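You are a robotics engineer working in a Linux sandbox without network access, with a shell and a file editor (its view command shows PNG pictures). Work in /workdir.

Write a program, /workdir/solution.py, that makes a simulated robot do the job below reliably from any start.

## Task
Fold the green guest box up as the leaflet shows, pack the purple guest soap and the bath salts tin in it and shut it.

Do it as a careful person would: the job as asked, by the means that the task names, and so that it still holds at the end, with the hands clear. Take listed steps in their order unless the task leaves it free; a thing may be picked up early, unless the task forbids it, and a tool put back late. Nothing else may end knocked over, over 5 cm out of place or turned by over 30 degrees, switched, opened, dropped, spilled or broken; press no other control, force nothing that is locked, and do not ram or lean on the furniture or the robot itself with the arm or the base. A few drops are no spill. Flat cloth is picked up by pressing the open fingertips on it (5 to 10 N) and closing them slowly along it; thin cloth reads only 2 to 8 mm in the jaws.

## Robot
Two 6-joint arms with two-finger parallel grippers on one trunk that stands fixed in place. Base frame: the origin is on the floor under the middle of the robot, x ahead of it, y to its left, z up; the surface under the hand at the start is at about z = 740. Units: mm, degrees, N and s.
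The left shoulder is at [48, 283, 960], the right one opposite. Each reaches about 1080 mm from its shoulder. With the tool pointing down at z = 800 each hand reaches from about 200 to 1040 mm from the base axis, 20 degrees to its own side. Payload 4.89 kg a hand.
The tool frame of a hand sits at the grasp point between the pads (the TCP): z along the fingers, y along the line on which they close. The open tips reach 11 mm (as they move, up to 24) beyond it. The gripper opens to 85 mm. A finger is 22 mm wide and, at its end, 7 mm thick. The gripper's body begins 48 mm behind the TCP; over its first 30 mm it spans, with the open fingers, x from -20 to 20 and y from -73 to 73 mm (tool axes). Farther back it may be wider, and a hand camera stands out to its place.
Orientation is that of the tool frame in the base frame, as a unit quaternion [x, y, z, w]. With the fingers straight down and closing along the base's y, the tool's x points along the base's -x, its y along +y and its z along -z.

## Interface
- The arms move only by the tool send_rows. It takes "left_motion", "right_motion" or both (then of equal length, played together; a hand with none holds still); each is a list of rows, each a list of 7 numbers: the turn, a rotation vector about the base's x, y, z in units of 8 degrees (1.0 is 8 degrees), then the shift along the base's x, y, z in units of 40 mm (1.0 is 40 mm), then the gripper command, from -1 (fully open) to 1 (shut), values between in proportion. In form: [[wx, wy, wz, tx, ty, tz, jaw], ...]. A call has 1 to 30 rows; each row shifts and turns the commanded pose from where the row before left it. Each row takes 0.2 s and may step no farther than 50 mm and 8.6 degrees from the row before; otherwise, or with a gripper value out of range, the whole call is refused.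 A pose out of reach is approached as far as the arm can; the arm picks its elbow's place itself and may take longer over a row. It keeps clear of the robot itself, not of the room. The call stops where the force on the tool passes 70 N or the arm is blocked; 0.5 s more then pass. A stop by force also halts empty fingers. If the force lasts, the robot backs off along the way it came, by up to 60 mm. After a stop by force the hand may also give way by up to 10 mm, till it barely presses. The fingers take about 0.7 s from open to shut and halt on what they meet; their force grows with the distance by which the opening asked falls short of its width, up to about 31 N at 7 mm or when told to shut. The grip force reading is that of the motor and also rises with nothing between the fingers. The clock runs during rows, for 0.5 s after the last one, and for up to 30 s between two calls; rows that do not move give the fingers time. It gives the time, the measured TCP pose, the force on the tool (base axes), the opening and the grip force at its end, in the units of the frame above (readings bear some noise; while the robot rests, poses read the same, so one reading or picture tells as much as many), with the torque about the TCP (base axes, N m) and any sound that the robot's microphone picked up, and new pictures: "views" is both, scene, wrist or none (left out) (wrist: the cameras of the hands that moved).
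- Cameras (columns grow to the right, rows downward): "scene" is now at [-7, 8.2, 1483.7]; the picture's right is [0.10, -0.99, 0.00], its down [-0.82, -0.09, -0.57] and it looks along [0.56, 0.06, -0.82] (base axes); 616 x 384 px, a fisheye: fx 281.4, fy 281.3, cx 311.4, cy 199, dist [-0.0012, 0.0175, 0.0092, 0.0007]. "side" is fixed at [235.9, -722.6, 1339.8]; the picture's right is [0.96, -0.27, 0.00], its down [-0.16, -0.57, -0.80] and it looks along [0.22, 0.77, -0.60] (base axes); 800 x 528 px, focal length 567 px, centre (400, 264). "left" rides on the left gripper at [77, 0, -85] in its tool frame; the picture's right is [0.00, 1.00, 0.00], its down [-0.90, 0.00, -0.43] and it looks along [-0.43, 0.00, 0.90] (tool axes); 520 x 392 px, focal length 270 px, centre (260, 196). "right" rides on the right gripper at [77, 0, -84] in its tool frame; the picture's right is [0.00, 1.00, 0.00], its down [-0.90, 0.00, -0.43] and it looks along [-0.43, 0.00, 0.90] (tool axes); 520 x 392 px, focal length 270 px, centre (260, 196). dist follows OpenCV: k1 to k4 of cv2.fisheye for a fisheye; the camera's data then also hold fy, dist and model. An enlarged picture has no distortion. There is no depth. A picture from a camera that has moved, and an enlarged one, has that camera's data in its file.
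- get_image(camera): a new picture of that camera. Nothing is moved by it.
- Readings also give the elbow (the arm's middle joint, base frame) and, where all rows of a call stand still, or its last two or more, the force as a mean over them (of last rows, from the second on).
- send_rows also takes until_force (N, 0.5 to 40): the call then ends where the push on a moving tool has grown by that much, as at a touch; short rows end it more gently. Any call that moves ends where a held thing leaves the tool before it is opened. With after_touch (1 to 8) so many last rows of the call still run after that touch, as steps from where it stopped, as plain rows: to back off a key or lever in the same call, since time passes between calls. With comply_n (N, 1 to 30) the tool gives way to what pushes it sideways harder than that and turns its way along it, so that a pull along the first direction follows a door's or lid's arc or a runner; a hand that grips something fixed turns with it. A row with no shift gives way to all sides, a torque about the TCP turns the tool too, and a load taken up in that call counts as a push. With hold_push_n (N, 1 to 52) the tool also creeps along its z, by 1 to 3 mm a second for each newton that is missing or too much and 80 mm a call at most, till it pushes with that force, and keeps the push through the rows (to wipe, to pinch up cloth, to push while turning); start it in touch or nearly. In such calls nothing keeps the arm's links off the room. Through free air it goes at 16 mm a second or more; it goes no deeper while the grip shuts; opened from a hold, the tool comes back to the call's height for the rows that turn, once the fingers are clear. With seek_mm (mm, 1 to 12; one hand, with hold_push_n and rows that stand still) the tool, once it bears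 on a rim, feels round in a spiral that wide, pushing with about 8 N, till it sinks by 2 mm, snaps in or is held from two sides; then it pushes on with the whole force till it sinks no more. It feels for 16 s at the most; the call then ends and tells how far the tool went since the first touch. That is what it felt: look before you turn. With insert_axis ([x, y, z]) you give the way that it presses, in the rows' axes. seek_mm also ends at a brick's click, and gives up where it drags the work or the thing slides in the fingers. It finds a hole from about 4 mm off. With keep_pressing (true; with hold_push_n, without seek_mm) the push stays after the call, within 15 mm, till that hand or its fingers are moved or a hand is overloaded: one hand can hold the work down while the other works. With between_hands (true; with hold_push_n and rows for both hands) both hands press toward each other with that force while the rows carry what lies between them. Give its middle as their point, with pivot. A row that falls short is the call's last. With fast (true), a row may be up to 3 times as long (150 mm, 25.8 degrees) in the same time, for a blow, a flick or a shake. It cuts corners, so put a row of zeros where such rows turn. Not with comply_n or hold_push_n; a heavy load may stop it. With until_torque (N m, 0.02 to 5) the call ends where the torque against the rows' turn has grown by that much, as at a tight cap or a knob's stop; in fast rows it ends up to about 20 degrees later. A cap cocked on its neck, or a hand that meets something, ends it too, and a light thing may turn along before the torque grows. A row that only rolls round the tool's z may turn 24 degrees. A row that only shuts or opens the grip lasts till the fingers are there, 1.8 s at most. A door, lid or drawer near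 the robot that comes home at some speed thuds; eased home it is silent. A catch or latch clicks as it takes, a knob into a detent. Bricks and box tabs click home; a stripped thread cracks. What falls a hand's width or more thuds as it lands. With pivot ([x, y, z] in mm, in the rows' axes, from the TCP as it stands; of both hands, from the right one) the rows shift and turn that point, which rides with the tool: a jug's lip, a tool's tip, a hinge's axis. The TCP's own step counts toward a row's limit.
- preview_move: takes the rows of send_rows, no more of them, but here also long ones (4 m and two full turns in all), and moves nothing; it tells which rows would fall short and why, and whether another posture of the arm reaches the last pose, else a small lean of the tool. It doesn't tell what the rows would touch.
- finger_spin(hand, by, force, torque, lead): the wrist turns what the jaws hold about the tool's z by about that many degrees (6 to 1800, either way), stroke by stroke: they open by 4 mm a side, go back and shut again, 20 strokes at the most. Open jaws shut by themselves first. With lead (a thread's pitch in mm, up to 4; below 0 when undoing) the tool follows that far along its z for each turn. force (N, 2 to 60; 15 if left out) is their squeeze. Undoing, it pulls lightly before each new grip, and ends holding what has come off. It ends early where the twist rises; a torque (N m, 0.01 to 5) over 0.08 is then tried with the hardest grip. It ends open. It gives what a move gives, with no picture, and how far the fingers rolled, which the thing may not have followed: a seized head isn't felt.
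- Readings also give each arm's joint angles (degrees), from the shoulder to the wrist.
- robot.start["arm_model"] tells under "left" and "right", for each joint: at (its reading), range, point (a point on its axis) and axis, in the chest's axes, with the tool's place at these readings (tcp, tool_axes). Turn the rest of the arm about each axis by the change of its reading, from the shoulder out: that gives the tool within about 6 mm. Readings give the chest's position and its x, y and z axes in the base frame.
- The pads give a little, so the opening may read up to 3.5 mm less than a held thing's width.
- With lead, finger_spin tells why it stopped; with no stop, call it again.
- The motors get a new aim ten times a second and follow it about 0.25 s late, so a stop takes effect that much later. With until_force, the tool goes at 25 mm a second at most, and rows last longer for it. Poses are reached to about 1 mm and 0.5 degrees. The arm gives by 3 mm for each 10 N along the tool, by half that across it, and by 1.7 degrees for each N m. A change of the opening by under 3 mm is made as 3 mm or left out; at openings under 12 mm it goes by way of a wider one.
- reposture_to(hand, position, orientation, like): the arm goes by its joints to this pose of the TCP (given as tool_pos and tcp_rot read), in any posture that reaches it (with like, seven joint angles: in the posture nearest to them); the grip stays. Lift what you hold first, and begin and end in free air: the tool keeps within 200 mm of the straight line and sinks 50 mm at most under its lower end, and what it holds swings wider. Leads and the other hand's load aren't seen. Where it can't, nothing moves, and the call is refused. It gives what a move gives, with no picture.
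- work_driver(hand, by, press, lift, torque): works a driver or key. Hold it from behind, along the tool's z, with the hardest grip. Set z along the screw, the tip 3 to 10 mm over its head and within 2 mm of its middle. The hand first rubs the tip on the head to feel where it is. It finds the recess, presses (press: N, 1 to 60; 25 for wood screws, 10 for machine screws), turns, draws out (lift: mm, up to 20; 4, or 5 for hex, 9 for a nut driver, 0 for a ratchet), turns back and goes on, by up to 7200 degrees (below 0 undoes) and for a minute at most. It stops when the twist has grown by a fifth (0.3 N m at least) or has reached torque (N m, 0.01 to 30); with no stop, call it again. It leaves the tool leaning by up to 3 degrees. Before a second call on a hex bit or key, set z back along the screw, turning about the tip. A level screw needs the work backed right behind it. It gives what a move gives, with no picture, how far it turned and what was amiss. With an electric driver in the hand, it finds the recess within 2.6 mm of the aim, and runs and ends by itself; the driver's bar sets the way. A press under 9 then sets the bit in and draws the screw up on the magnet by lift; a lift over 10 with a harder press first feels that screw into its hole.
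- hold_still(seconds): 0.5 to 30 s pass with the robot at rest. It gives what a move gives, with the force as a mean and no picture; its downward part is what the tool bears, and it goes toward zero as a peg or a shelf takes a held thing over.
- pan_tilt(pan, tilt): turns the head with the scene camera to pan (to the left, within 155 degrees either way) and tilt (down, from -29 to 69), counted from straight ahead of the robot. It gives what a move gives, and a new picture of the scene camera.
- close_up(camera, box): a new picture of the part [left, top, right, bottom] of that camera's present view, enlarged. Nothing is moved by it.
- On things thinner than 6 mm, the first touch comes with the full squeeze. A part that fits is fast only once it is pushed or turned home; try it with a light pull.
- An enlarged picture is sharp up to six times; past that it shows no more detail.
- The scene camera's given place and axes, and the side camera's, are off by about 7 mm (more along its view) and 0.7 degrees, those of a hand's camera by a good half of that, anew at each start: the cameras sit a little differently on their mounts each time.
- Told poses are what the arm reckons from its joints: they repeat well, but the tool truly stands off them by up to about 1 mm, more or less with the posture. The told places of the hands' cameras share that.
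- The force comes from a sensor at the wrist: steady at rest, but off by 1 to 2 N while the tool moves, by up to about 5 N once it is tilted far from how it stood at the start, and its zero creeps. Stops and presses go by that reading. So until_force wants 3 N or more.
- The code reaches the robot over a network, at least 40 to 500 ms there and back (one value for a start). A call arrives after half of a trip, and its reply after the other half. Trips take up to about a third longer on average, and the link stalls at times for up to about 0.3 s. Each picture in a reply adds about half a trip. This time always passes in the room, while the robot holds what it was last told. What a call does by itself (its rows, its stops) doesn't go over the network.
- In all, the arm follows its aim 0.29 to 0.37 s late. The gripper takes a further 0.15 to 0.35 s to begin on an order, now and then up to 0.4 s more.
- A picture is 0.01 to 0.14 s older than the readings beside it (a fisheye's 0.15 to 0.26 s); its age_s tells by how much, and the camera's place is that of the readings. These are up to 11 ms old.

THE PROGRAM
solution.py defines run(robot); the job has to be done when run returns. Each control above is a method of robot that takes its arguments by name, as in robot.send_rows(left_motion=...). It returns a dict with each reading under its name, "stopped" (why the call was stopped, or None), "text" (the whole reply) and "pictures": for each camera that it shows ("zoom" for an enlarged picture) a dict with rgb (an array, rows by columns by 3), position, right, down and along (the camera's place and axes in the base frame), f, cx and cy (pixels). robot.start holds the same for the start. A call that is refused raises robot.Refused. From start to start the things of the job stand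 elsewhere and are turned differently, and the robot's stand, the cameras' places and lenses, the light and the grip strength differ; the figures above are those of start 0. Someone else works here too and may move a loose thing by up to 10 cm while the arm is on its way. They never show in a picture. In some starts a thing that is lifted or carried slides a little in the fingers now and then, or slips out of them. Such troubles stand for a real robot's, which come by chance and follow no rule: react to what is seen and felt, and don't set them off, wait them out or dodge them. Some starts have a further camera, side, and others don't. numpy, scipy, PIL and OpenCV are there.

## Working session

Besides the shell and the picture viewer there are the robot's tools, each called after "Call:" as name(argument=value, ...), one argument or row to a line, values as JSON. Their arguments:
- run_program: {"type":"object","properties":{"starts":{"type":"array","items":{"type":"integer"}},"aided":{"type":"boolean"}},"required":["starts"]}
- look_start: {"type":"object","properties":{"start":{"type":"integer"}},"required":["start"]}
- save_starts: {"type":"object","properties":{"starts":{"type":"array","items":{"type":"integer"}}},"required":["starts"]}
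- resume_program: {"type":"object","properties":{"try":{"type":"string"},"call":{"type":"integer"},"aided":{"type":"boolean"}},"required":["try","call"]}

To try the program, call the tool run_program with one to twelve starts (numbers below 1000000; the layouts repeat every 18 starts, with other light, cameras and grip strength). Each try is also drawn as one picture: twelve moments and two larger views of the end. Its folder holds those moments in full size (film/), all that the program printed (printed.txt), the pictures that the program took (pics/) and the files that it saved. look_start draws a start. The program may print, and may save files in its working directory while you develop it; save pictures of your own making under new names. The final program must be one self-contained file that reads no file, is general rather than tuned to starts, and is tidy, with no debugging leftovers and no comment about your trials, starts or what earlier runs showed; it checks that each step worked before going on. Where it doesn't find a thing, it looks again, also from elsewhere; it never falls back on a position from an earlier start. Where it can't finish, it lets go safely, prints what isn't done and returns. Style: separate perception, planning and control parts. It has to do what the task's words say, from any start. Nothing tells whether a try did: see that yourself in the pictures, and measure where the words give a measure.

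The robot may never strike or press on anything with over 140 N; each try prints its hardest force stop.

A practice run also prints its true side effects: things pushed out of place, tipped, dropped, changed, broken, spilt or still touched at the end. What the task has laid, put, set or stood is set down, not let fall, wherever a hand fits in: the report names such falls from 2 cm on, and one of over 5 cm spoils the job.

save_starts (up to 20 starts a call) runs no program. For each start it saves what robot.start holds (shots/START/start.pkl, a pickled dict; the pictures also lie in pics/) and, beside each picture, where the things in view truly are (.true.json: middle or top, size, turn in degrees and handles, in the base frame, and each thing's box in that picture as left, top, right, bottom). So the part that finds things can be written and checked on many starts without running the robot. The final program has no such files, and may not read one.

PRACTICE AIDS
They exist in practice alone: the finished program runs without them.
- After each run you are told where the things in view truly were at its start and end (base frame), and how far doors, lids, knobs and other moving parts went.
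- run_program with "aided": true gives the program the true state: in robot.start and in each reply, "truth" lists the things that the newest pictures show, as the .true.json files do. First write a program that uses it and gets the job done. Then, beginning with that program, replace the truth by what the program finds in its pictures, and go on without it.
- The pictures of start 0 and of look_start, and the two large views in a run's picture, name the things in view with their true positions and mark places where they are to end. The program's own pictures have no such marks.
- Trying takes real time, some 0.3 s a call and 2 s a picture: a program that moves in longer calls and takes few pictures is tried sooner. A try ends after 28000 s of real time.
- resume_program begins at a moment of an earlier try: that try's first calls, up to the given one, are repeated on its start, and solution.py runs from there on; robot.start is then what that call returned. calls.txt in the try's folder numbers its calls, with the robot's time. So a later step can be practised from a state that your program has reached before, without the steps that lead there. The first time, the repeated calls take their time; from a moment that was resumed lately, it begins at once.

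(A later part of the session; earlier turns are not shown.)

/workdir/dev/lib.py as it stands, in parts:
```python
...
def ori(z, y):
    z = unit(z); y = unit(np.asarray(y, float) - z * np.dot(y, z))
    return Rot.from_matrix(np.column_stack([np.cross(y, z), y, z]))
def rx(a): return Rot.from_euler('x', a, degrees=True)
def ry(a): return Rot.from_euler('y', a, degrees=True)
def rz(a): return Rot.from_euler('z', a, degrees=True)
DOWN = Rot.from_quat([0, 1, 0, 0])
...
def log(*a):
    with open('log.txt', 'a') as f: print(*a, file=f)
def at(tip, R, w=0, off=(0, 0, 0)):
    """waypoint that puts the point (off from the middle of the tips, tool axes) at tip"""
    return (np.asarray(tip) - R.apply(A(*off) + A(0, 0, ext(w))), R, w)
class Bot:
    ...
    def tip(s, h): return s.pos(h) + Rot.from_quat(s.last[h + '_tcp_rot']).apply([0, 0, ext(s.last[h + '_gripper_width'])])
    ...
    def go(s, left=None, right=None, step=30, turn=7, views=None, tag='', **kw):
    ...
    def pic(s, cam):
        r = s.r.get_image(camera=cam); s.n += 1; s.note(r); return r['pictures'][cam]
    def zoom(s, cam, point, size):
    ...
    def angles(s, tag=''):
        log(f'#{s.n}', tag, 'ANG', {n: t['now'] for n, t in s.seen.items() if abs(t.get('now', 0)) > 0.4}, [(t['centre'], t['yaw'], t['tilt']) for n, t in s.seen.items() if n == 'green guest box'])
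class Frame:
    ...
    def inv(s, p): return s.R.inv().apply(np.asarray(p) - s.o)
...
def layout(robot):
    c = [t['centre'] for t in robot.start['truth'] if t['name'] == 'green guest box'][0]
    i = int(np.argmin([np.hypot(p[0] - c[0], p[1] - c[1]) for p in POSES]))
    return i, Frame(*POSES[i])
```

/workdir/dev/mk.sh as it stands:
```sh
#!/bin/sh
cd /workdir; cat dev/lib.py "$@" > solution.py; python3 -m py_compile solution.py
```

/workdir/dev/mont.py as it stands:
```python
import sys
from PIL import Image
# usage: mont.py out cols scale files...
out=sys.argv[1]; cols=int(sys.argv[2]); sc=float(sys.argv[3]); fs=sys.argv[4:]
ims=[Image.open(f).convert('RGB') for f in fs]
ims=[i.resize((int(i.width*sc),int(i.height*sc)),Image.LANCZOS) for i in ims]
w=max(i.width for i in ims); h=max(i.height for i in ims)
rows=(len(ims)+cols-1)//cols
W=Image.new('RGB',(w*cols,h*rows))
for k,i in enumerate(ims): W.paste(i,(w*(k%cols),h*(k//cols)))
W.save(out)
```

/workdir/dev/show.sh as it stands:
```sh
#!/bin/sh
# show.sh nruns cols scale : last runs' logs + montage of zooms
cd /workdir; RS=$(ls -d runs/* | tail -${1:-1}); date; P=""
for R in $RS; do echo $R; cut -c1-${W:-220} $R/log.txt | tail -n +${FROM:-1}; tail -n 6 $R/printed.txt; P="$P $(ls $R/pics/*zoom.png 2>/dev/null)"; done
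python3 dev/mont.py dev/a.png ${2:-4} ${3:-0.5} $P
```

```bash
FROM=4 W=125 /workdir/dev/show.sh 5 7 0.28
```

```text
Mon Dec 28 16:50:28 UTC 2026
runs/008_start0
#3 L press t=6.1 | L [41.1 44.8  2.6] e[ 3.3 -0.   9.5] 0.8d F[ 3.5  2.6 21.2] w0.0 
#4 R touch t=7.9 | R [-145.6  -29.5    0. ] e[-0.4  0.5  5. ] 0.1d F[ 0.4  0.2 -0.6] w0.0 stopped in row 6 (right hand): the 
z0 0.039615450877931835
#5 push t=9.2 | R [-138.7  -30.2    0.1] e[-0.5 -0.2  0.1] 0.2d F[-2.6 -1.7 -0.5] w0.0 
#6 0.7 t=10.1 | R [-138.3  -30.2    0.1] e[-0.6 -0.2 -0.5] 0.2d F[-3.3 -1.2 -0.2] w0.0 
#7  ANG {} [([441.0, -79.0, 741.0], 179.0, 0)]
#8 1.5 t=11.1 | R [-138.1  -30.6    1. ] e[-0.7 -0.6 -0.3] 0.2d F[-3.3 -1.3 -0.4] w0.0 
#9  ANG {'right side': 0.8} [([441.0, -79.0, 741.0], 179.0, 0)]
#10 2.5 t=12.2 | R [-137.9  -30.6    1.4] e[-0.9 -0.6 -0.8] 0.2d F[-2.5 -0.8 -0.9] w0.0 
#11  ANG {'right side': 1.6} [([441.0, -80.0, 741.0], 179.0, 0)]
#12 4 t=13.3 | R [-136.9  -30.7    3.1] e[-0.3 -0.7 -0.4] 0.2d F[-2.7 -0.8 -0.6] w0.0 
#13  ANG {'right side': 3.4} [([442.0, -79.0, 741.0], 179.0, 0)]
#14 7 t=14.3 | R [-136.3  -30.5    5.9] e[-0.5 -0.5 -0.2] 0.2d F[-2.3 -1.  -0.7] w0.0 
#15  ANG {'right side': 6.1} [([443.0, -79.0, 741.0], 179.0, 0)]
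#16 12 t=15.4 | R [-135.2  -30.5    9.5] e[-0.6 -0.5 -0.8] 0.2d F[-2.9 -1.1 -1.5] w0.0 
#17  ANG {'right side': 9.8} [([443.0, -79.0, 741.0], 179.0, 0)]
#18 20 t=16.5 | R [-131.8  -30.3   17.2] e[ 0.3 -0.4  0.5] 0.2d F[-0.5  0.1 -0.7] w0.0 
#19  ANG {} [([444.0, -79.0, 741.0], 180.0, 0)]
runs/008_start1
#3 L press t=6.8 | L [40.2 44.6  2.3] e[ 2.5 -0.2  9.1] 0.9d F[ 0.3  4.4 19.6] w0.0 
#4 R touch t=8.8 | R [-145.8  -29.8    1. ] e[-0.8  0.3  4.7] 0.2d F[-0.7 -1.1  0.7] w0.0 stopped in row 6 (right hand): the 
z0 -0.29549138371680783
#5 push t=10.3 | R [-139.3  -30.6    1. ] e[-1.2 -0.7 -0.1] 0.5d F[-4.  -2.   1.6] w0.0 
#6 0.7 t=11.4 | R [-138.4  -31.     1. ] e[-0.8 -1.  -0.7] 0.5d F[-4.3 -2.   1.9] w0.0 
#7  ANG {} [([395.0, -129.0, 741.0], -176.0, 0)]
#8 1.5 t=12.8 | R [-137.8  -30.4    1.5] e[-0.5 -0.4 -0.9] 0.5d F[-3.1 -2.5  0.4] w0.0 
#9  ANG {'right side': 0.6} [([395.0, -129.0, 741.0], -176.0, 0)]
#10 2.5 t=14.2 | R [-137.8  -30.6    2. ] e[-0.8 -0.6 -1.3] 0.5d F[-3.  -2.5  0. ] w0.0 
#11  ANG {'right side': 1.3} [([395.0, -129.0, 741.0], -176.0, 0)]
#12 4 t=15.7 | R [-136.5  -30.7    3.7] e[ 0.  -0.7 -0.9] 0.5d F[-3.5 -2.1 -0.2] w0.0 
#13  ANG {'right side': 2.9} [([396.0, -129.0, 741.0], -176.0, 0)]
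#14 7 t=17.1 | R [-136.4  -30.6    6.6] e[-0.7 -0.6 -0.6] 0.3d F[-2.8 -2.  -0.5] w0.0 
#15  ANG {'right side': 5.8} [([396.0, -129.0, 741.0], -176.0, 0)]
#16 12 t=18.6 | R [-134.1  -30.4   10.7] e[ 0.4 -0.4 -0.7] 0.3d F[-0.7 -0.7  0. ] w0.0 
#17  ANG {} [([397.0, -129.0, 741.0], -176.0, 0)]
#18 20 t=20.0 | R [-131.8  -30.2   17.7] e[ 0.2 -0.3 -0.1] 0.3d F[-0.4 -0.7  0. ] w0.0 
#19  ANG {} [([397.0, -129.0, 741.0], -176.0, 0)]
runs/008_start14
#3 L press t=6.7 | L [40.1 44.5  2.6] e[ 2.4 -0.2  9.4] 0.9d F[ 2.7  1.8 26.4] w0.0 
#4 R touch t=8.7 | R [-145.3  -30.     1.2] e[-0.2  0.   4.8] 0.2d F[-0.6 -0.   1.4] w0.0 stopped in row 6 (right hand): the 
z0 -0.19065170228429906
#5 lift t=11.4 | R [-132.5  -30.1   17.6] e[-0.6 -0.1 -0.2] 0.2d F[-0.2 -0.2  0.1] w0.0 
#6  ANG {} [([395.0, -32.0, 741.0], 179.0, 0)]
runs/008_start15
#3 L press t=7.5 | L [40.1 44.3  2.6] e[ 2.5 -0.5  9.4] 0.7d F[ 2.5  4.4 23.3] w0.0 
#4 R touch t=9.7 | R [-144.7  -30.2    2.2] e[-0.1 -0.2  4.5] 0.1d F[ 1.  -0.6  0.7] w0.0 stopped in row 6 (right hand): the 
z0 -0.4509655395929712
#5 lift t=12.6 | R [-131.5  -29.9   18.4] e[ 0.   0.1 -0.5] 0.1d F[ 0.2 -0.4 -0.2] w0.0 
#6  ANG {} [([405.0, -29.0, 741.0], -179.0, 0)]
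runs/008_start7
#3 L press t=6.3 | L [39.5 45.1  3.1] e[1.9 0.3 9.9] 0.7d F[-0.7  1.2 24.4] w0.0 
#4 R touch t=7.9 | R [-145.5  -29.6    0.5] e[-0.3  0.4  5.9] 0.2d F[0.9 0.1 0.2] w0.0 stopped in row 5 (right hand): the for
z0 0.847137845648831
#5 push t=9.2 | R [-139.1  -30.4    0.4] e[-0.9 -0.4 -0.1] 0.2d F[-2.7 -1.   0. ] w0.0 
#6 0.7 t=10.1 | R [-139.1  -30.4    0.4] e[-1.4 -0.4 -0.7] 0.2d F[-2.1 -1.   0.3] w0.0 
#7  ANG {} [([441.0, -99.0, 741.0], -179.0, 0)]
#8 1.5 t=11.2 | R [-138.9  -30.5    1.3] e[-1.5 -0.5 -0.5] 0.2d F[-2.5 -0.8 -0.3] w0.0 
#9  ANG {'right side': 0.8} [([441.0, -99.0, 741.0], -179.0, 0)]
#10 2.5 t=12.3 | R [-138.   -30.6    1.7] e[-1.  -0.5 -1. ] 0.3d F[-2.7 -0.8 -0.1] w0.0 
#11  ANG {'right side': 1.4} [([442.0, -98.0, 741.0], -179.0, 0)]
#12 4 t=13.4 | R [-137.8  -30.7    3.5] e[-1.3 -0.7 -0.5] 0.2d F[-2.3 -1.1 -0.6] w0.0 
#13  ANG {'right side': 3.1} [([442.0, -98.0, 741.0], -178.0, 0)]
#14 7 t=14.4 | R [-136.7  -30.8    6.1] e[-0.9 -0.8 -0.5] 0.2d F[-2.3 -1.2 -0.8] w0.0 
#15  ANG {'right side': 5.8} [([443.0, -98.0, 741.0], -178.0, 0)]
#16 12 t=15.5 | R [-135.7  -30.8    9.9] e[-1.1 -0.8 -0.9] 0.3d F[-2.7 -1.3 -1.5] w0.0 
#17  ANG {'right side': 9.6} [([443.0, -98.0, 741.0], -178.0, 0)]
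#18 20 t=16.6 | R [-132.3  -30.    17.6] e[-0.2 -0.1  0.4] 0.3d F[-0.2 -0.4 -0.4] w0.0 
#19  ANG {} [([443.0, -98.0, 741.0], -178.0, 0)]
```

View /workdir/dev/a.png

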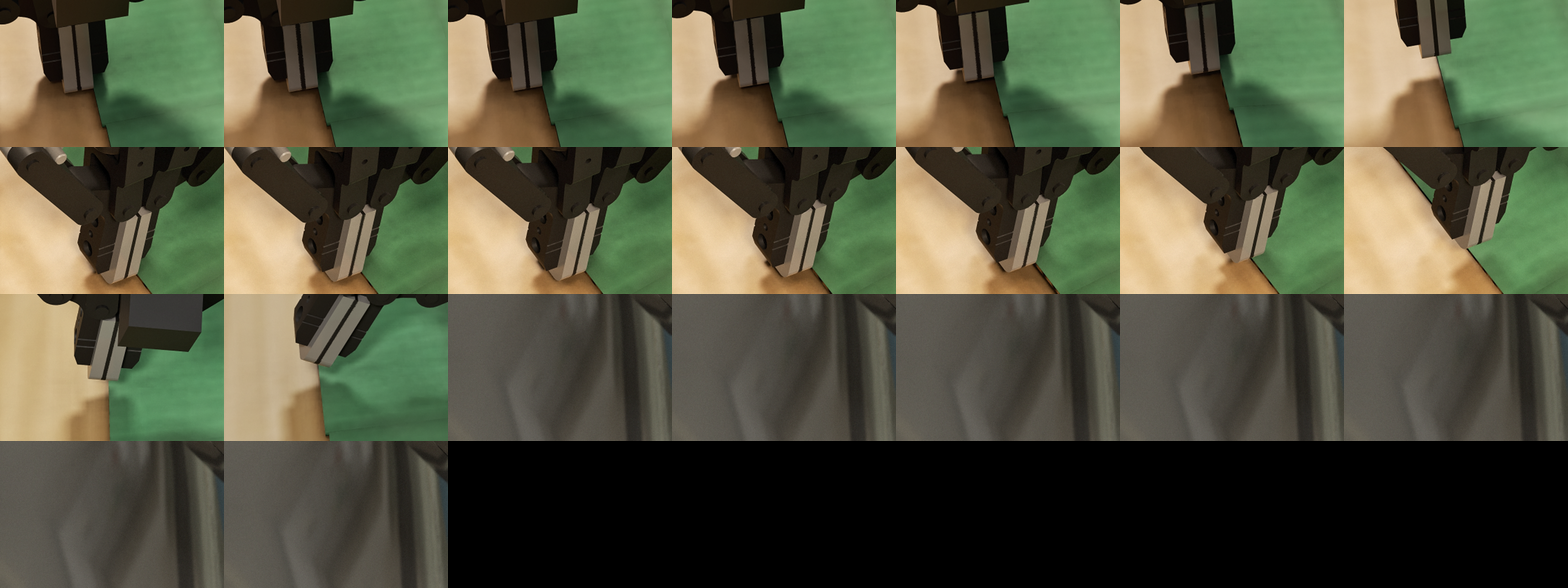

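```bash
cd /workdir
python3 - <<'E'
s=open('dev/lib.py').read()
s+='''
REF = {('green guest box', 'centre'): (0, 0), ('inside', 'top'): (0, -1.34), ('back wall', 'pivot'): (0, -62), ('front wall', 'pivot'): (0, 62), ('left side', 'pivot'): (81, 0), ('right side', 'pivot'): (-81, 0)}
FLAT = {'lid': ((0, -116.1), ['back wall']), 'lid flap': ((0, -232.95), ['back wall', 'lid']), 'left lid wing': ((77.4, -175.1), ['back wall', 'lid']), 'right lid wing': ((-77.4, -175.1), ['back wall', 'lid']),
        'wall top': ((0, 116.05), ['front wall']), 'inner wall': ((0, 120.7), ['front wall', 'wall top']), 'left back ear': ((108.7, -59.65), ['left side']), 'left front ear': ((108.7, 59.65), ['left side']),
        'right back ear': ((-108.7, -59.65), ['right side']), 'right front ear': ((-108.7, 59.65), ['right side'])}
def locate(b, cams=('scene',)):
    seen = {}
    for c in cams: b.pic(c); seen.update(b.seen)
    b.seen = seen; P = []; Q = []
    for (n, k), p in REF.items():
        if n in seen: P.append(p); Q.append(seen[n][k][:2])
    for n, (p, chain) in FLAT.items():
        if n in seen and all(abs(b.truth.get(c, {'now': 9})['now']) < 4 for c in chain): P.append(p); Q.append(seen[n]['pivot'][:2])
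    P = np.array(P, float); Q = np.array(Q, float); p = P - P.mean(0); q = Q - Q.mean(0)
    a = np.degrees(np.arctan2((p[:, 0] * q[:, 1] - p[:, 1] * q[:, 0]).sum(), (p * q).sum()))
    o = Q.mean(0) - rz(a).apply([*P.mean(0), 0])[:2]
    B = Frame(*o, a)
    log(f'#{b.n} LOC moved', b.B.inv(B.o)[:2], round(np.degrees((B.R * b.B.R.inv()).as_rotvec()[2]), 1), {n: t['now'] for n, t in seen.items() if abs(t.get('now', 0)) > 0.4}, 'tilt', seen.get('green guest box', {}).get('tilt'))
    b.B = B
    return B
'''
open('dev/lib.py','w').write(s)
E
cat > dev/e4.py <<'E'
def run(robot):
    b=Bot(robot); i,B=layout(robot); b.B=B
    S=[(None,)]
    off=(0,-5.2,0)
    RL=B.R*rx(-30)*DOWN
    RR=B.R*ori([0,0,-1],[-1,0,0])
    b.go(left=[at(B(40,0,200),RL)],right=[at(B(-145,0,200),RR,0,off)],step=45,turn=8.5)
    b.go(left=[at(B(40,0,10),RL)],right=[at(B(-140,0,6),RR,0,off)],step=45)
    b.go(right=[at(B(-140,0,-5),RR,0,off)],until_force=3,step=2,tag='R touch')
    z0=B.inv(b.tip('right'))[2]
    def arc(th,ex,z=0):
        t=np.radians(th); r=54.4-ex
        return at(b.B(-81-r*np.cos(t),0,z0+z+r*np.sin(t)),RR,0,off)
    def side(): return b.truth['right side']['now']
    for dz in (-7,-15):
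        b.go(left=[at(b.B(40,0,2),RL),at(b.B(40+dz*0.3,0,dz),RL)]+S*2,right=[arc(0,-4,0.3)],step=5,tag='L press')
        locate(b)
        b.go(left=S,right=[arc(0,2.5,0.3)],tag='push')
        for k in range(3): b.go(left=S*4,right=S*4,tag='wait')
        locate(b)
        b.go(left=S,right=[arc(0,-2,0.3),arc(0,1,0.1),arc(0,3),arc(2,4),arc(5,5),arc(9,6),arc(14,7),arc(20,8),arc(27,9),arc(35,10)],tag='lift')
        locate(b)
        b.go(left=[at(b.B(40,0,10),RL)],right=[arc(20,-20),arc(0,-15,8)],tag='off')
        locate(b)
        if side()>4: break
    else:
        # far finger as a stop behind the far edge
        RS=b.B.R*rx(-25)*ori([0,0,-1],[1,0,0])
        RS=b.B.R*ry(1.0)*b.B.R.inv()*RS
        o=(-11,0,0) if RS.apply([-1,0,0])[2]<0 else (11,0,0)
        b.go(left=[at(b.B(96,0,40),RS,85,o),at(b.B(96,0,6),RS,85,o),at(b.B(96,0,1.5),RS,85,o),at(b.B(92.5,0,0.5),RS,85,o),at(b.B(91,0,-6),RS,85,o)]+S*2,right=[arc(0,-4,0.3)],tag='L stop')
        locate(b); b.zoom('scene',b.B(90,0,20),200)
        b.go(left=S,right=[arc(0,3,0.3)],tag='push')
        for k in range(2): b.go(left=S*4,right=S*4,tag='wait')
        b.go(left=S,right=[arc(0,-2,0.3)],tag='back')
        locate(b)
        b.go(left=S,right=[arc(0,2,0.0)],tag='push')
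        for th in (3,7,11,15,20,27,35):
            b.go(left=S,right=[arc(th,2.5)],tag=f'{th}'); b.zoom('side',b.B(-120,0,10),120); b.angles()
        b.go(right=[arc(20,-20),arc(0,-15,8)],tag='off')
        locate(b)
    if side()<4: return
    b.go(left=[at(b.B(40,0,10),RL),at(b.B(40,0,2),RL),at(b.B(38,0,-7),RL)],tag='L press')
    def push(th):
        t=np.radians(th)
        if th<90: return at(b.B(-81-54.4*np.cos(t)-0.75*np.sin(t),0,max(1,54.4*np.sin(t)-12)),RR,0,off)
        return at(b.B(-81-42*np.cos(t)-0.75*np.sin(t),0,0.75+42*np.sin(t)-0.75*np.cos(t)),RR,0,off)
    for th in (60,75,90,105,120,135):
        a=side()
        b.go(right=[push(max(0,a-15)),*[push(x) for x in np.arange(a,th,8)],push(th)]+S*2,tag=f'fold {th}'); b.pic('scene'); b.angles()
        b.go(right=[push(x) for x in np.arange(th,a-15,-10) if x>0]+[at(b.B(-150,0,20),RR,0,off)],tag='off'); locate(b)
    b.r.hold_still(seconds=10); locate(b)
E
dev/mk.sh dev/e4.py
```

```text
(no output)
```

Call:
run_program(
  starts=[0],
  aided=true,
)

```text
start 0: the program ran to its end; ended at 78 s after 52 calls; force stops 0; side effects: guest box is still touched; picture: runs/009_start0/film.png
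truly, at the start (base frame, mm): green guest box middle [439.0, -79.0, 741.0], turned 179.0 degrees; purple guest soap middle [494.0, 216.0, 754.0], turned 87.0 degrees; green guest box inside top [439.0, -81.0, 742.0], turned 179.0 degrees; bath salts tin middle [398.0, 226.0, 754.0], turned 76.0 degrees; green guest box left back ear middle [545.0, -170.0, 741.0], turned to 0.0 degrees (shut 90.0, open 0.0); red soap tray middle [446.0, 221.0, 745.0], turned 84.0 degrees; guest box leaflet middle [719.0, -43.0, 873.0], turned -77.0 degrees; green guest box left side middle [547.0, -82.0, 741.0], turned to -0.0 degrees (shut 90.0, open 0.0); green guest box back wall middle [437.0, -169.0, 741.0], turned to -0.0 degrees (shut 90.0, open 0.0); green guest box left lid wing middle [533.0, -260.0, 741.0], turned to 0.0 degrees (shut 90.0, open 0.0); green guest box lid middle [435.0, -254.0, 741.0], turned to -0.0 degrees (shut 90.0, open 0.0); green guest box left front ear middle [549.0, 7.0, 741.0], turned to -0.0 degrees (shut 90.0, open 0.0); green guest box inner wall middle [443.0, 68.0, 741.0], turned to -0.0 degrees (shut 90.0, open 0.0); green guest box front wall middle [442.0, 10.0, 741.0], turned to -0.0 degrees (shut 90.0, open 0.0); green guest box lid flap middle [433.0, -335.0, 741.0], turned to -0.0 degrees (shut 90.0, open 0.0); green guest box right back ear middle [330.0, -165.0, 741.0], turned to 0.0 degrees (shut 90.0, open 0.0)
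truly, at the end (base frame, mm): green guest box middle [442.0, -80.0, 741.0], turned 179.0 degrees; purple guest soap middle [494.0, 216.0, 754.0], turned 87.0 degrees; green guest box inside top [442.0, -82.0, 742.0], turned 179.0 degrees; bath salts tin middle [398.0, 226.0, 754.0], turned 76.0 degrees; green guest box right side middle [352.0, -78.0, 767.0], turned to 71.5 degrees (shut 90.0, open 0.0); green guest box left side middle [550.0, -83.0, 741.0], turned to 0.0 degrees (shut 90.0, open 0.0); green guest box front wall middle [444.0, 9.0, 741.0], turned to 0.0 degrees (shut 90.0, open 0.0); green guest box left front ear middle [552.0, 6.0, 741.0], turned to 0.0 degrees (shut 90.0, open 0.0); green guest box back wall middle [440.0, -170.0, 741.0], turned to 0.0 degrees (shut 90.0, open 0.0); green guest box right front ear middle [355.0, 11.0, 766.0], turned to 0.0 degrees (shut 90.0, open 0.0); green guest box right back ear middle [350.0, -167.0, 766.0], turned to 0.0 degrees (shut 90.0, open 0.0); green guest box wall top middle [445.0, 38.0, 741.0], turned to -0.0 degrees (shut 90.0, open 0.0); green guest box left back ear middle [547.0, -172.0, 741.0], turned to 0.1 degrees (shut 90.0, open 0.0); green guest box inner wall middle [446.0, 67.0, 741.0], turned to -0.0 degrees (shut 90.0, open 0.0); green guest box right lid wing middle [340.0, -256.0, 741.0], turned to 0.0 degrees (shut 90.0, open 0.0); green guest box lid middle [438.0, -255.0, 741.0], turned to -0.0 degrees (shut 90.0, open 0.0)
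truly, parts that move: green guest box left back ear turns from 90 (shut) to 0 (open) degrees: 0 at the start, 0 to 0.1 on the way, 0.1 at the end; green guest box left side turns from 90 (shut) to 0 (open) degrees: -0 at the start, -0 to -0 on the way, 0 at the end; green guest box back wall turns from 90 (shut) to 0 (open) degrees: -0 at the start, -0 to -0 on the way, 0 at the end; green guest box left lid wing turns from 90 (shut) to 0 (open) degrees: 0 at the start, 0 to 0 on the way, 0 at the end; green guest box lid turns from 90 (shut) to 0 (open) degrees: -0 at the start, -0 to -0 on the way, -0 at the end; green guest box left front ear turns from 90 (shut) to 0 (open) degrees: -0 at the start, -0 to -0 on the way, 0 at the end; green guest box inner wall turns from 90 (shut) to 0 (open) degrees: -0 at the start, -0 to -0 on the way, -0 at the end; green guest box front wall turns from 90 (shut) to 0 (open) degrees: -0 at the start, -0 to -0 on the way, 0 at the end
```

```bash
FROM=3 /workdir/dev/show.sh 1 4 0.4
```

```text
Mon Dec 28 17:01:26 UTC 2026
runs/009_start0
#3 R touch t=6.5 | R [-145.    -0.4    0.3] e[ 0.2 -0.4  5.3] 0.2d F[-0.   0.3  0.3] w0.0 stopped in row 5 (right hand): the force on the tool changed by as muc
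#4 L press t=8.4 | L [40.9 -0.4  2.6] e[ 2.7 -0.1  9.4] 0.9d F[ 1.6  2.5 22.1] w0.0 | R [-144.4    1.     0.3] e[ 0.3  1.  -0.3] 0.5d F[-0.   0.4 -0.5] w0.0 
#5 LOC moved [-0.  -0.4] 0.1 {} tilt 0
#6 push t=9.5 | L [40.9  0.   2.6] e[ 2.7 -0.1  9.4] 0.9d F[ 1.9  1.9 22.3] w0.0 | R [-139.8    0.5    0.4] e[-1.4  0.5 -0.2] 0.7d F[-4.7  1.9  0.4] w0.0 
#7 wait t=11.0 | L [41.1 -0.   2.6] e[ 2.8 -0.1  9.4] 1.0d F[ 1.9  2.1 21.9] w0.0 | R [-139.8    0.4    0.4] e[-1.4  0.4 -0.2] 0.7d F[-4.1  1.5  0.4] w0.0 
#8 wait t=12.5 | L [41.1 -0.   2.6] e[ 2.8 -0.1  9.4] 1.0d F[ 2.1  2.1 22. ] w0.0 | R [-139.8    0.3    0.4] e[-1.4  0.3 -0.2] 0.7d F[-4.1  1.6 -0.2] w0.0 
#9 wait t=14.0 | L [41.1 -0.1  2.6] e[ 2.8 -0.2  9.4] 1.0d F[ 2.2  1.9 22. ] w0.0 | R [-139.8    0.2    0.4] e[-1.4  0.2 -0.2] 0.7d F[-4.4  1.1 -0.1] w0.0 
#10 LOC moved [ 0.4 -0.2] 0.0 {} tilt 0
#11 lift t=16.8 | L [40.9 -0.1  2.6] e[ 3.  -0.3  9.4] 1.0d F[ 2.2  1.7 22.3] w0.0 | R [-122.8    0.5   25.3] e[-0.2  0.5 -0.5] 0.3d F[-0.5  0.4 -0.6] w0.0 
#12 LOC moved [0.2 0. ] 0.1 {} tilt 0
#13 off t=18.2 | L [41.  -0.1 10.5] e[ 0.9 -0.1  0.5] 0.2d F[-0.1  0.7  1.1] w0.0 | R [-155.6    0.     8. ] e[ 0.   0.  -0.3] 0.3d F[ 0.4 -0.1  0.2] w0.0 
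#14 LOC moved [-0.1  0.1] 0.0 {} tilt 0
#15 L press t=20.9 | L [40.9 -0.4  2.6] e[ 5.  -0.  17.3] 1.4d F[ 2.4  4.3 39.4] w0.0 | R [-145.3    0.7    0.2] e[-0.6  0.7 -0.4] 0.3d F[-0.1 -0.6  0. ] w0.0 
#16 LOC moved [ 0.  -0.1] -0.0 {} tilt 0
#17 push t=22.0 | L [40.9 -0.3  2.6] e[ 5.  -0.  17.3] 1.4d F[ 2.5  4.1 39.2] w0.0 | R [-140.2    0.6    0.2] e[-1.9  0.5 -0.4] 0.4d F[-3.3  0.2  0.2] w0.0 
#18 wait t=23.5 | L [40.9 -0.3  2.6] e[ 5.  -0.  17.3] 1.4d F[ 2.4  4.2 39.4] w0.0 | R [-140.2    0.6    0.2] e[-1.9  0.5 -0.4] 0.4d F[-3.4  0.4  0.1] w0.0 
#19 wait t=24.9 | L [40.9 -0.3  2.6] e[ 5.  -0.  17.3] 1.4d F[ 2.6  3.9 39. ] w0.0 | R [-140.2    0.6    0.2] e[-1.9  0.5 -0.4] 0.4d F[-3.5  0.1  0.4] w0.0 
#20 wait t=26.6 | L [40.9 -0.4  2.6] e[ 5.1 -0.1 17.3] 1.4d F[ 2.4  4.  39.3] w0.0 | R [-140.2    0.5    0.2] e[-1.9  0.4 -0.4] 0.4d F[-3.9  0.1  0.3] w0.0 
#21 LOC moved [ 0.  -0.1] -0.0 {} tilt 0
#22 lift t=29.4 | L [41.1 -0.3  2.6] e[ 5.3 -0.1 17.3] 1.4d F[ 4.   3.2 38. ] w0.0 | R [-129.8    0.4   27.6] e[-6.8  0.4  1.8] 1.2d F[-20.    0.7   9.9] w0.0 
#23 LOC moved [ 0.2 -0.2] 0.2 {'right side': 31.7} tilt 0
#24 off t=30.8 | L [40.3 -1.3 10.6] e[ 0.2 -1.3  0.6] 0.2d F[0.6 0.5 0.5] w0.0 | R [-155.8   -0.1    7.6] e[-0.2 -0.1 -0.7] 0.3d F[-0.3  0.2  0.4] w0.0 
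#25 LOC moved [-0.5  0.2] -0.0 {'right side': 10.4} tilt 0
#26 L press t=32.3 | L [40.9 -0.4  2.6] e[ 2.7 -0.2  9.4] 0.9d F[ 1.   2.8 21.8] w0.0 
#27 fold 60 t=35.2 | R [-116.9    0.1   40.2] e[-2.8  0.1  5.1] 0.2d F[-12.1  -2.   16. ] w0.0 
#28  ANG {'right side': 58.4} [([443.0, -80.0, 741.0], 179.0, 0)]
#29 off t=37.4 | R [-155.    -0.3   20.1] e[ 0.2 -0.3  0.1] 0.3d F[-0.1 -0.1 -1.1] w0.0 
#30 LOC moved [ 3.3 -0.1] -0.2 {'right side': 20.5} tilt 0
#31 fold 75 t=40.5 | R [-101.4   -0.    40.5] e[-0.3 -0.  -0. ] 0.3d F[-1.2  0.3 -0.7] w0.0 
#32  ANG {'right side': 82.0} [([443.0, -80.0, 741.0], 179.0, 0)]
#33 off t=42.9 | R [-155.5    0.    19.4] e[-0.2 -0.  -0.6] 0.3d F[ 0.   0.  -0.2] w0.0 
#34 LOC moved [ 0.3 -0.2] 0.1 {'right side': 40.8} tilt 0
#35 fold 90 t=46.0 | R [-87.2   0.5  42.9] e[-0.2  0.5  0.2] 0.3d F[-0.8 -0.3 -0.6] w0.0 
#36  ANG {'right side': 97.7} [([443.0, -80.0, 741.0], 179.0, 0)]
#37 off t=48.4 | R [-155.1    0.5   20.1] e[0.1 0.5 0.1] 0.3d F[ 0.2  0.  -0.6] w0.0 
#38 LOC moved [-0.2 -0.1] -0.0 {'right side': 49.6} tilt 0
#39 fold 105 t=51.5 | R [-76.9   0.3  41.8] e[-0.8  0.3  0.3] 0.3d F[-1.5  0.3 -0.2] w0.0 
#40  ANG {'right side': 108.8} [([443.0, -80.0, 741.0], 179.0, 0)]
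#41 off t=54.1 | R [-155.8    0.8   19.3] e[-0.6  0.8 -0.7] 0.3d F[ 0.1  0.2 -0.3] w0.0 
#42 LOC moved [-0.1 -0.1] -0.0 {'right side': 56.4} tilt 0
#43 fold 120 t=57.4 | R [-66.8   0.8  37.6] e[-0.9  0.7  0.1] 0.4d F[-0.5  0.9  0.2] w0.0 
#44  ANG {'right side': 121.3} [([442.0, -80.0, 741.0], 179.0, 0)]
#45 off t=60.2 | R [-154.9    1.5   19.8] e[ 0.3  1.4 -0.2] 0.3d F[ 0.4  0.1 -0.4] w0.0 
#46 LOC moved [-0.4 -0.2] -0.0 {'right side': 63.8} tilt 0
#47 fold 135 t=63.8 | R [-57.7   0.7  31.1] e[-0.6  0.6  0.2] 0.3d F[-0.6  0.7  0.6] w0.0 
#48  ANG {'right side': 134.0} [([442.0, -80.0, 741.0], 179.0, 0)]
#49 off t=66.9 | R [-155.3    0.5   19.7] e[-0.1  0.5 -0.3] 0.3d F[ 0.8 -0.1  0. ] w0.0 
#50 LOC moved [-0.1  0. ] -0.0 {'right side': 71.5} tilt 0
#51 LOC moved [-0.1 -0. ] -0.2 {'right side': 71.5} tilt 0Traceback (most recent call last):
  File "/workdir/dev/mont.py", line 7, in <module>
    w=max(i.width for i in ims); h=max(i.height for i in ims)
ValueError: max() iterable argument is empty
```

```bash
cd /workdir
cat > dev/kin.py <<'E'
import pickle, numpy as np
from scipy.spatial.transform import Rotation as Rot
AM = pickle.load(open('/workdir/shots/0/start.pkl','rb'))['arm_model']
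IDX=[0,1,3,4,5,6]
def rod(a,t):
    K=np.array([[0,-a[2],a[1]],[a[2],0,-a[0]],[-a[1],a[0],0]]); return np.eye(3)+np.sin(t)*K+(1-np.cos(t))*K@K
class Arm:
    def __init__(s,h):
        m=AM[h]; s.q0=np.array(m['at'])[IDX]; s.lim=np.array(m['range'])[IDX]
        s.pt=np.array(m['point'])[IDX]+[0,0,960]; s.ax=np.array(m['axis'])[IDX]; s.ax/=np.linalg.norm(s.ax,axis=1)[:,None]
        s.tcp=np.array(m['tcp'])+[0,0,960]; s.R0=Rot.from_matrix(np.array(m['tool_axes']).T).as_matrix()
    def fk(s,q):
        R=np.eye(3); t=np.zeros(3); P=[];X=[]
        for p,a,d in zip(s.pt,s.ax,np.radians(q-s.q0)):
            P.append(R@p+t); X.append(R@a); Q=rod(a,d); t=t+R@(p-Q@p); R=R@Q
        return R@s.tcp+t,R@s.R0,np.array(P),np.array(X)
    def ik(s,p,R,q):
        q=q.copy(); R=R.as_matrix()
        for it in range(40):
            c,C,P,X=s.fk(q); e=np.r_[p-c,200*Rot.from_matrix(R@C.T).as_rotvec()]
            if np.linalg.norm(e)<0.2: break
            J=np.vstack([np.cross(X,c-P).T,200*X.T]); d=np.degrees(np.linalg.solve(J.T@J+1e0*np.eye(6),J.T@e)); q+=d*min(1,15/np.abs(d).max())
        return q,np.linalg.norm(e)
    def capsules(s,q,w=0):
        c,C,P,X=s.fk(q); n=X[1]; T=lambda *v: c+C@np.array(v,float)
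        e0=P[2]-n*np.dot(P[2]-P[1],n); fa=P[3]-n*np.dot(P[3]-P[2],n)
        out={'upper':(P[1],e0,55),'elbow':(e0,P[2],58),'fore':(P[2],fa,42),'w1':(P[3]+unit(P[3]-P[4])*45,P[4],42),'w2':(P[4],T(0,0,-242),42),'w3':(T(0,0,-275),T(0,0,-95),42),
          'cam':(T(80,-20,-92),T(80,20,-92),20),'link':(T(0,-45,-62),T(0,45,-62),21),'link2':(T(0,-w/2-13,-25),T(0,w/2+13,-25),20)}
        for sg in(-1,1): out['f%d'%sg]=(T(0,sg*(w/2+4),-20),T(0,sg*(w/2+4),13 if w<50 else 3),11)
        return out
def unit(v): return v/np.linalg.norm(v)
def segd(a,b,c,d):
    u=b-a;v=d-c;w=a-c;A=u@u;Bv=u@v;C=v@v;D=u@w;E=v@w;den=A*C-Bv*Bv
    s=np.clip((Bv*E-C*D)/den,0,1) if den>1e-9 else 0.
    t=np.clip((Bv*s+E)/max(C,1e-9),0,1); s=np.clip((Bv*t-D)/max(A,1e-9),0,1)
    return np.linalg.norm(w+s*u-t*v)
def clearance(L,R):
    return min((segd(a[0],a[1],b[0],b[1])-a[2]-b[2],n+'/'+m) for n,a in L.items() for m,b in R.items())
if __name__=='__main__':
    for h,p,qq in(('left',[450.5,330.1,999.4],[0,1,0,0]),('right',[599.7,-369.6,772.9],[0.793,0.609,0,0])):
        a=Arm(h); print(a.ik(np.array(p),Rot.from_quat(qq),a.q0))
E
python3 dev/kin.py
cat > dev/rect.py <<'E'
import json,sys,numpy as np,cv2
from PIL import Image
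from scipy.spatial.transform import Rotation as Rot
# rectify the two top-down wrist pictures of run 003 to the box frame
outs=[]
for k in (1,2):
    c=json.load(open(f'/workdir/runs/003_start0/pics/00{k}_right.json')); im=np.array(Image.open(f'/workdir/runs/003_start0/pics/00{k}_right.png').convert('RGB'))
    s=3.4; V,U=np.meshgrid(np.arange(-290,185,1/s),np.arange(-145,0,1/s))
    R=Rot.from_euler('z',-1.35,degrees=True).as_matrix()
    P=np.stack([U,V,U*0+1.5],-1)@R.T+[439.3,-79.24,740]-c['position']
    z=P@c['along']; x=c['cx']+c['f']*(P@c['right'])/z-0.5; y=c['cy']+c['f']*(P@c['down'])/z-0.5
    o=cv2.remap(im,x.astype('f4'),y.astype('f4'),cv2.INTER_CUBIC)
    for v in range(-280,185,20):
        X=int((v+290)*s); cv2.line(o,(X,0),(X,8),(0,0,255),1); cv2.putText(o,str(v),(X-14,22),0,0.4,(0,0,255),1)
    for u in range(-140,0,20):
        Y=int((u+145)*s); cv2.line(o,(0,Y),(8,Y),(0,0,255),1); cv2.putText(o,str(u),(10,Y+4),0,0.4,(0,0,255),1)
    outs.append(o)
    g=o[...,1].astype(int)-o[...,0]; m=(g>15).astype('u1'); cs,_=cv2.findContours(m,cv2.RETR_LIST,cv2.CHAIN_APPROX_NONE)
    for cc in cs:
        if len(cc)>100:
            a=cv2.approxPolyDP(cc,2.0,True)[:,0]; print(k,[(round(-145+p[1]/s,1),round(-290+p[0]/s,1)) for p in a.tolist() if -145+p[1]/s<-32 or len(cc)<400])
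Image.fromarray(np.vstack(outs)).save('/workdir/dev/a.png')
E
python3 dev/rect.py
```

```text
(array([ -6.56968066, -12.33799178, 122.28848043, 109.9498933 ,
        90.0002453 ,  -6.57540838]), np.float64(0.012365580708095661))
(array([ -8.9719944 ,  27.95948294, 116.8507205 , 144.80307244,
        89.9989059 ,  95.97728269]), np.float64(0.0009026911529234553))
1 [(-64.7, 52.9), (-64.7, 55.6), (-62.9, 56.8), (-30.0, 56.5), (-27.9, 54.7), (-28.2, 52.9), (-29.7, 51.8), (-62.9, 51.8)]
1 [(-65.9, -268.2), (-32.4, 168.8), (-59.4, 168.5), (-62.9, 166.8), (-73.8, 166.8), (-75.0, 165.9), (-78.2, 113.8), (-78.8, 112.1), (-81.5, 110.0), (-82.1, 105.6), (-82.6, 71.2), (-81.5, 58.2), (-82.9, 56.8), (-84.7, 59.1), (-83.8, 70.6), (-84.7, 114.1), (-121.8, 114.4), (-123.5, 112.6), (-132.1, 95.3), (-132.1, 58.8), (-133.8, 55.6), (-134.4, 44.4), (-135.0, -58.8), (-133.2, -62.1), (-133.8, -97.9), (-124.1, -117.1), (-86.5, -117.9), (-85.6, -116.5), (-85.3, -62.6), (-83.5, -60.9), (-81.8, -64.4), (-82.4, -111.8), (-81.8, -115.0), (-79.4, -117.4), (-79.4, -119.7), (-80.6, -121.2), (-87.9, -122.6), (-97.4, -128.5), (-107.1, -138.8), (-116.5, -152.9), (-125.6, -171.5), (-125.6, -206.5), (-124.4, -208.2), (-81.8, -225.6), (-80.0, -227.6), (-79.7, -230.0), (-75.3, -232.1), (-67.6, -264.4)]
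2 [(-64.7, 48.8), (-63.5, 50.6), (-59.7, 51.2), (-33.5, 51.2), (-29.1, 50.6), (-28.2, 48.2), (-30.0, 46.8), (-62.6, 46.8)]
2 [(-128.5, 95.9), (-131.5, 89.4), (-131.8, 52.9), (-133.5, 50.3), (-134.4, -61.5), (-132.9, -66.2), (-133.2, -101.8), (-123.8, -121.2), (-86.2, -121.8), (-85.0, -120.3), (-84.7, -111.8), (-85.0, -69.7), (-84.7, -66.2), (-83.2, -65.3), (-81.8, -67.4), (-82.1, -117.9), (-79.1, -121.5), (-80.0, -125.0), (-87.6, -126.5), (-97.4, -132.6), (-105.9, -141.8), (-116.2, -157.4), (-125.0, -175.3), (-125.0, -210.0), (-123.2, -212.1), (-82.1, -228.5), (-80.0, -230.3), (-79.1, -233.5), (-76.2, -234.1), (-75.0, -235.3), (-64.4, -277.6), (-63.2, -279.4), (-34.4, -280.0), (-32.4, -278.5), (-32.1, -270.0), (-80.9, 95.9), (-81.8, 83.8), (-81.2, 53.2), (-82.4, 51.2), (-84.4, 52.4), (-84.7, 95.6)]
```

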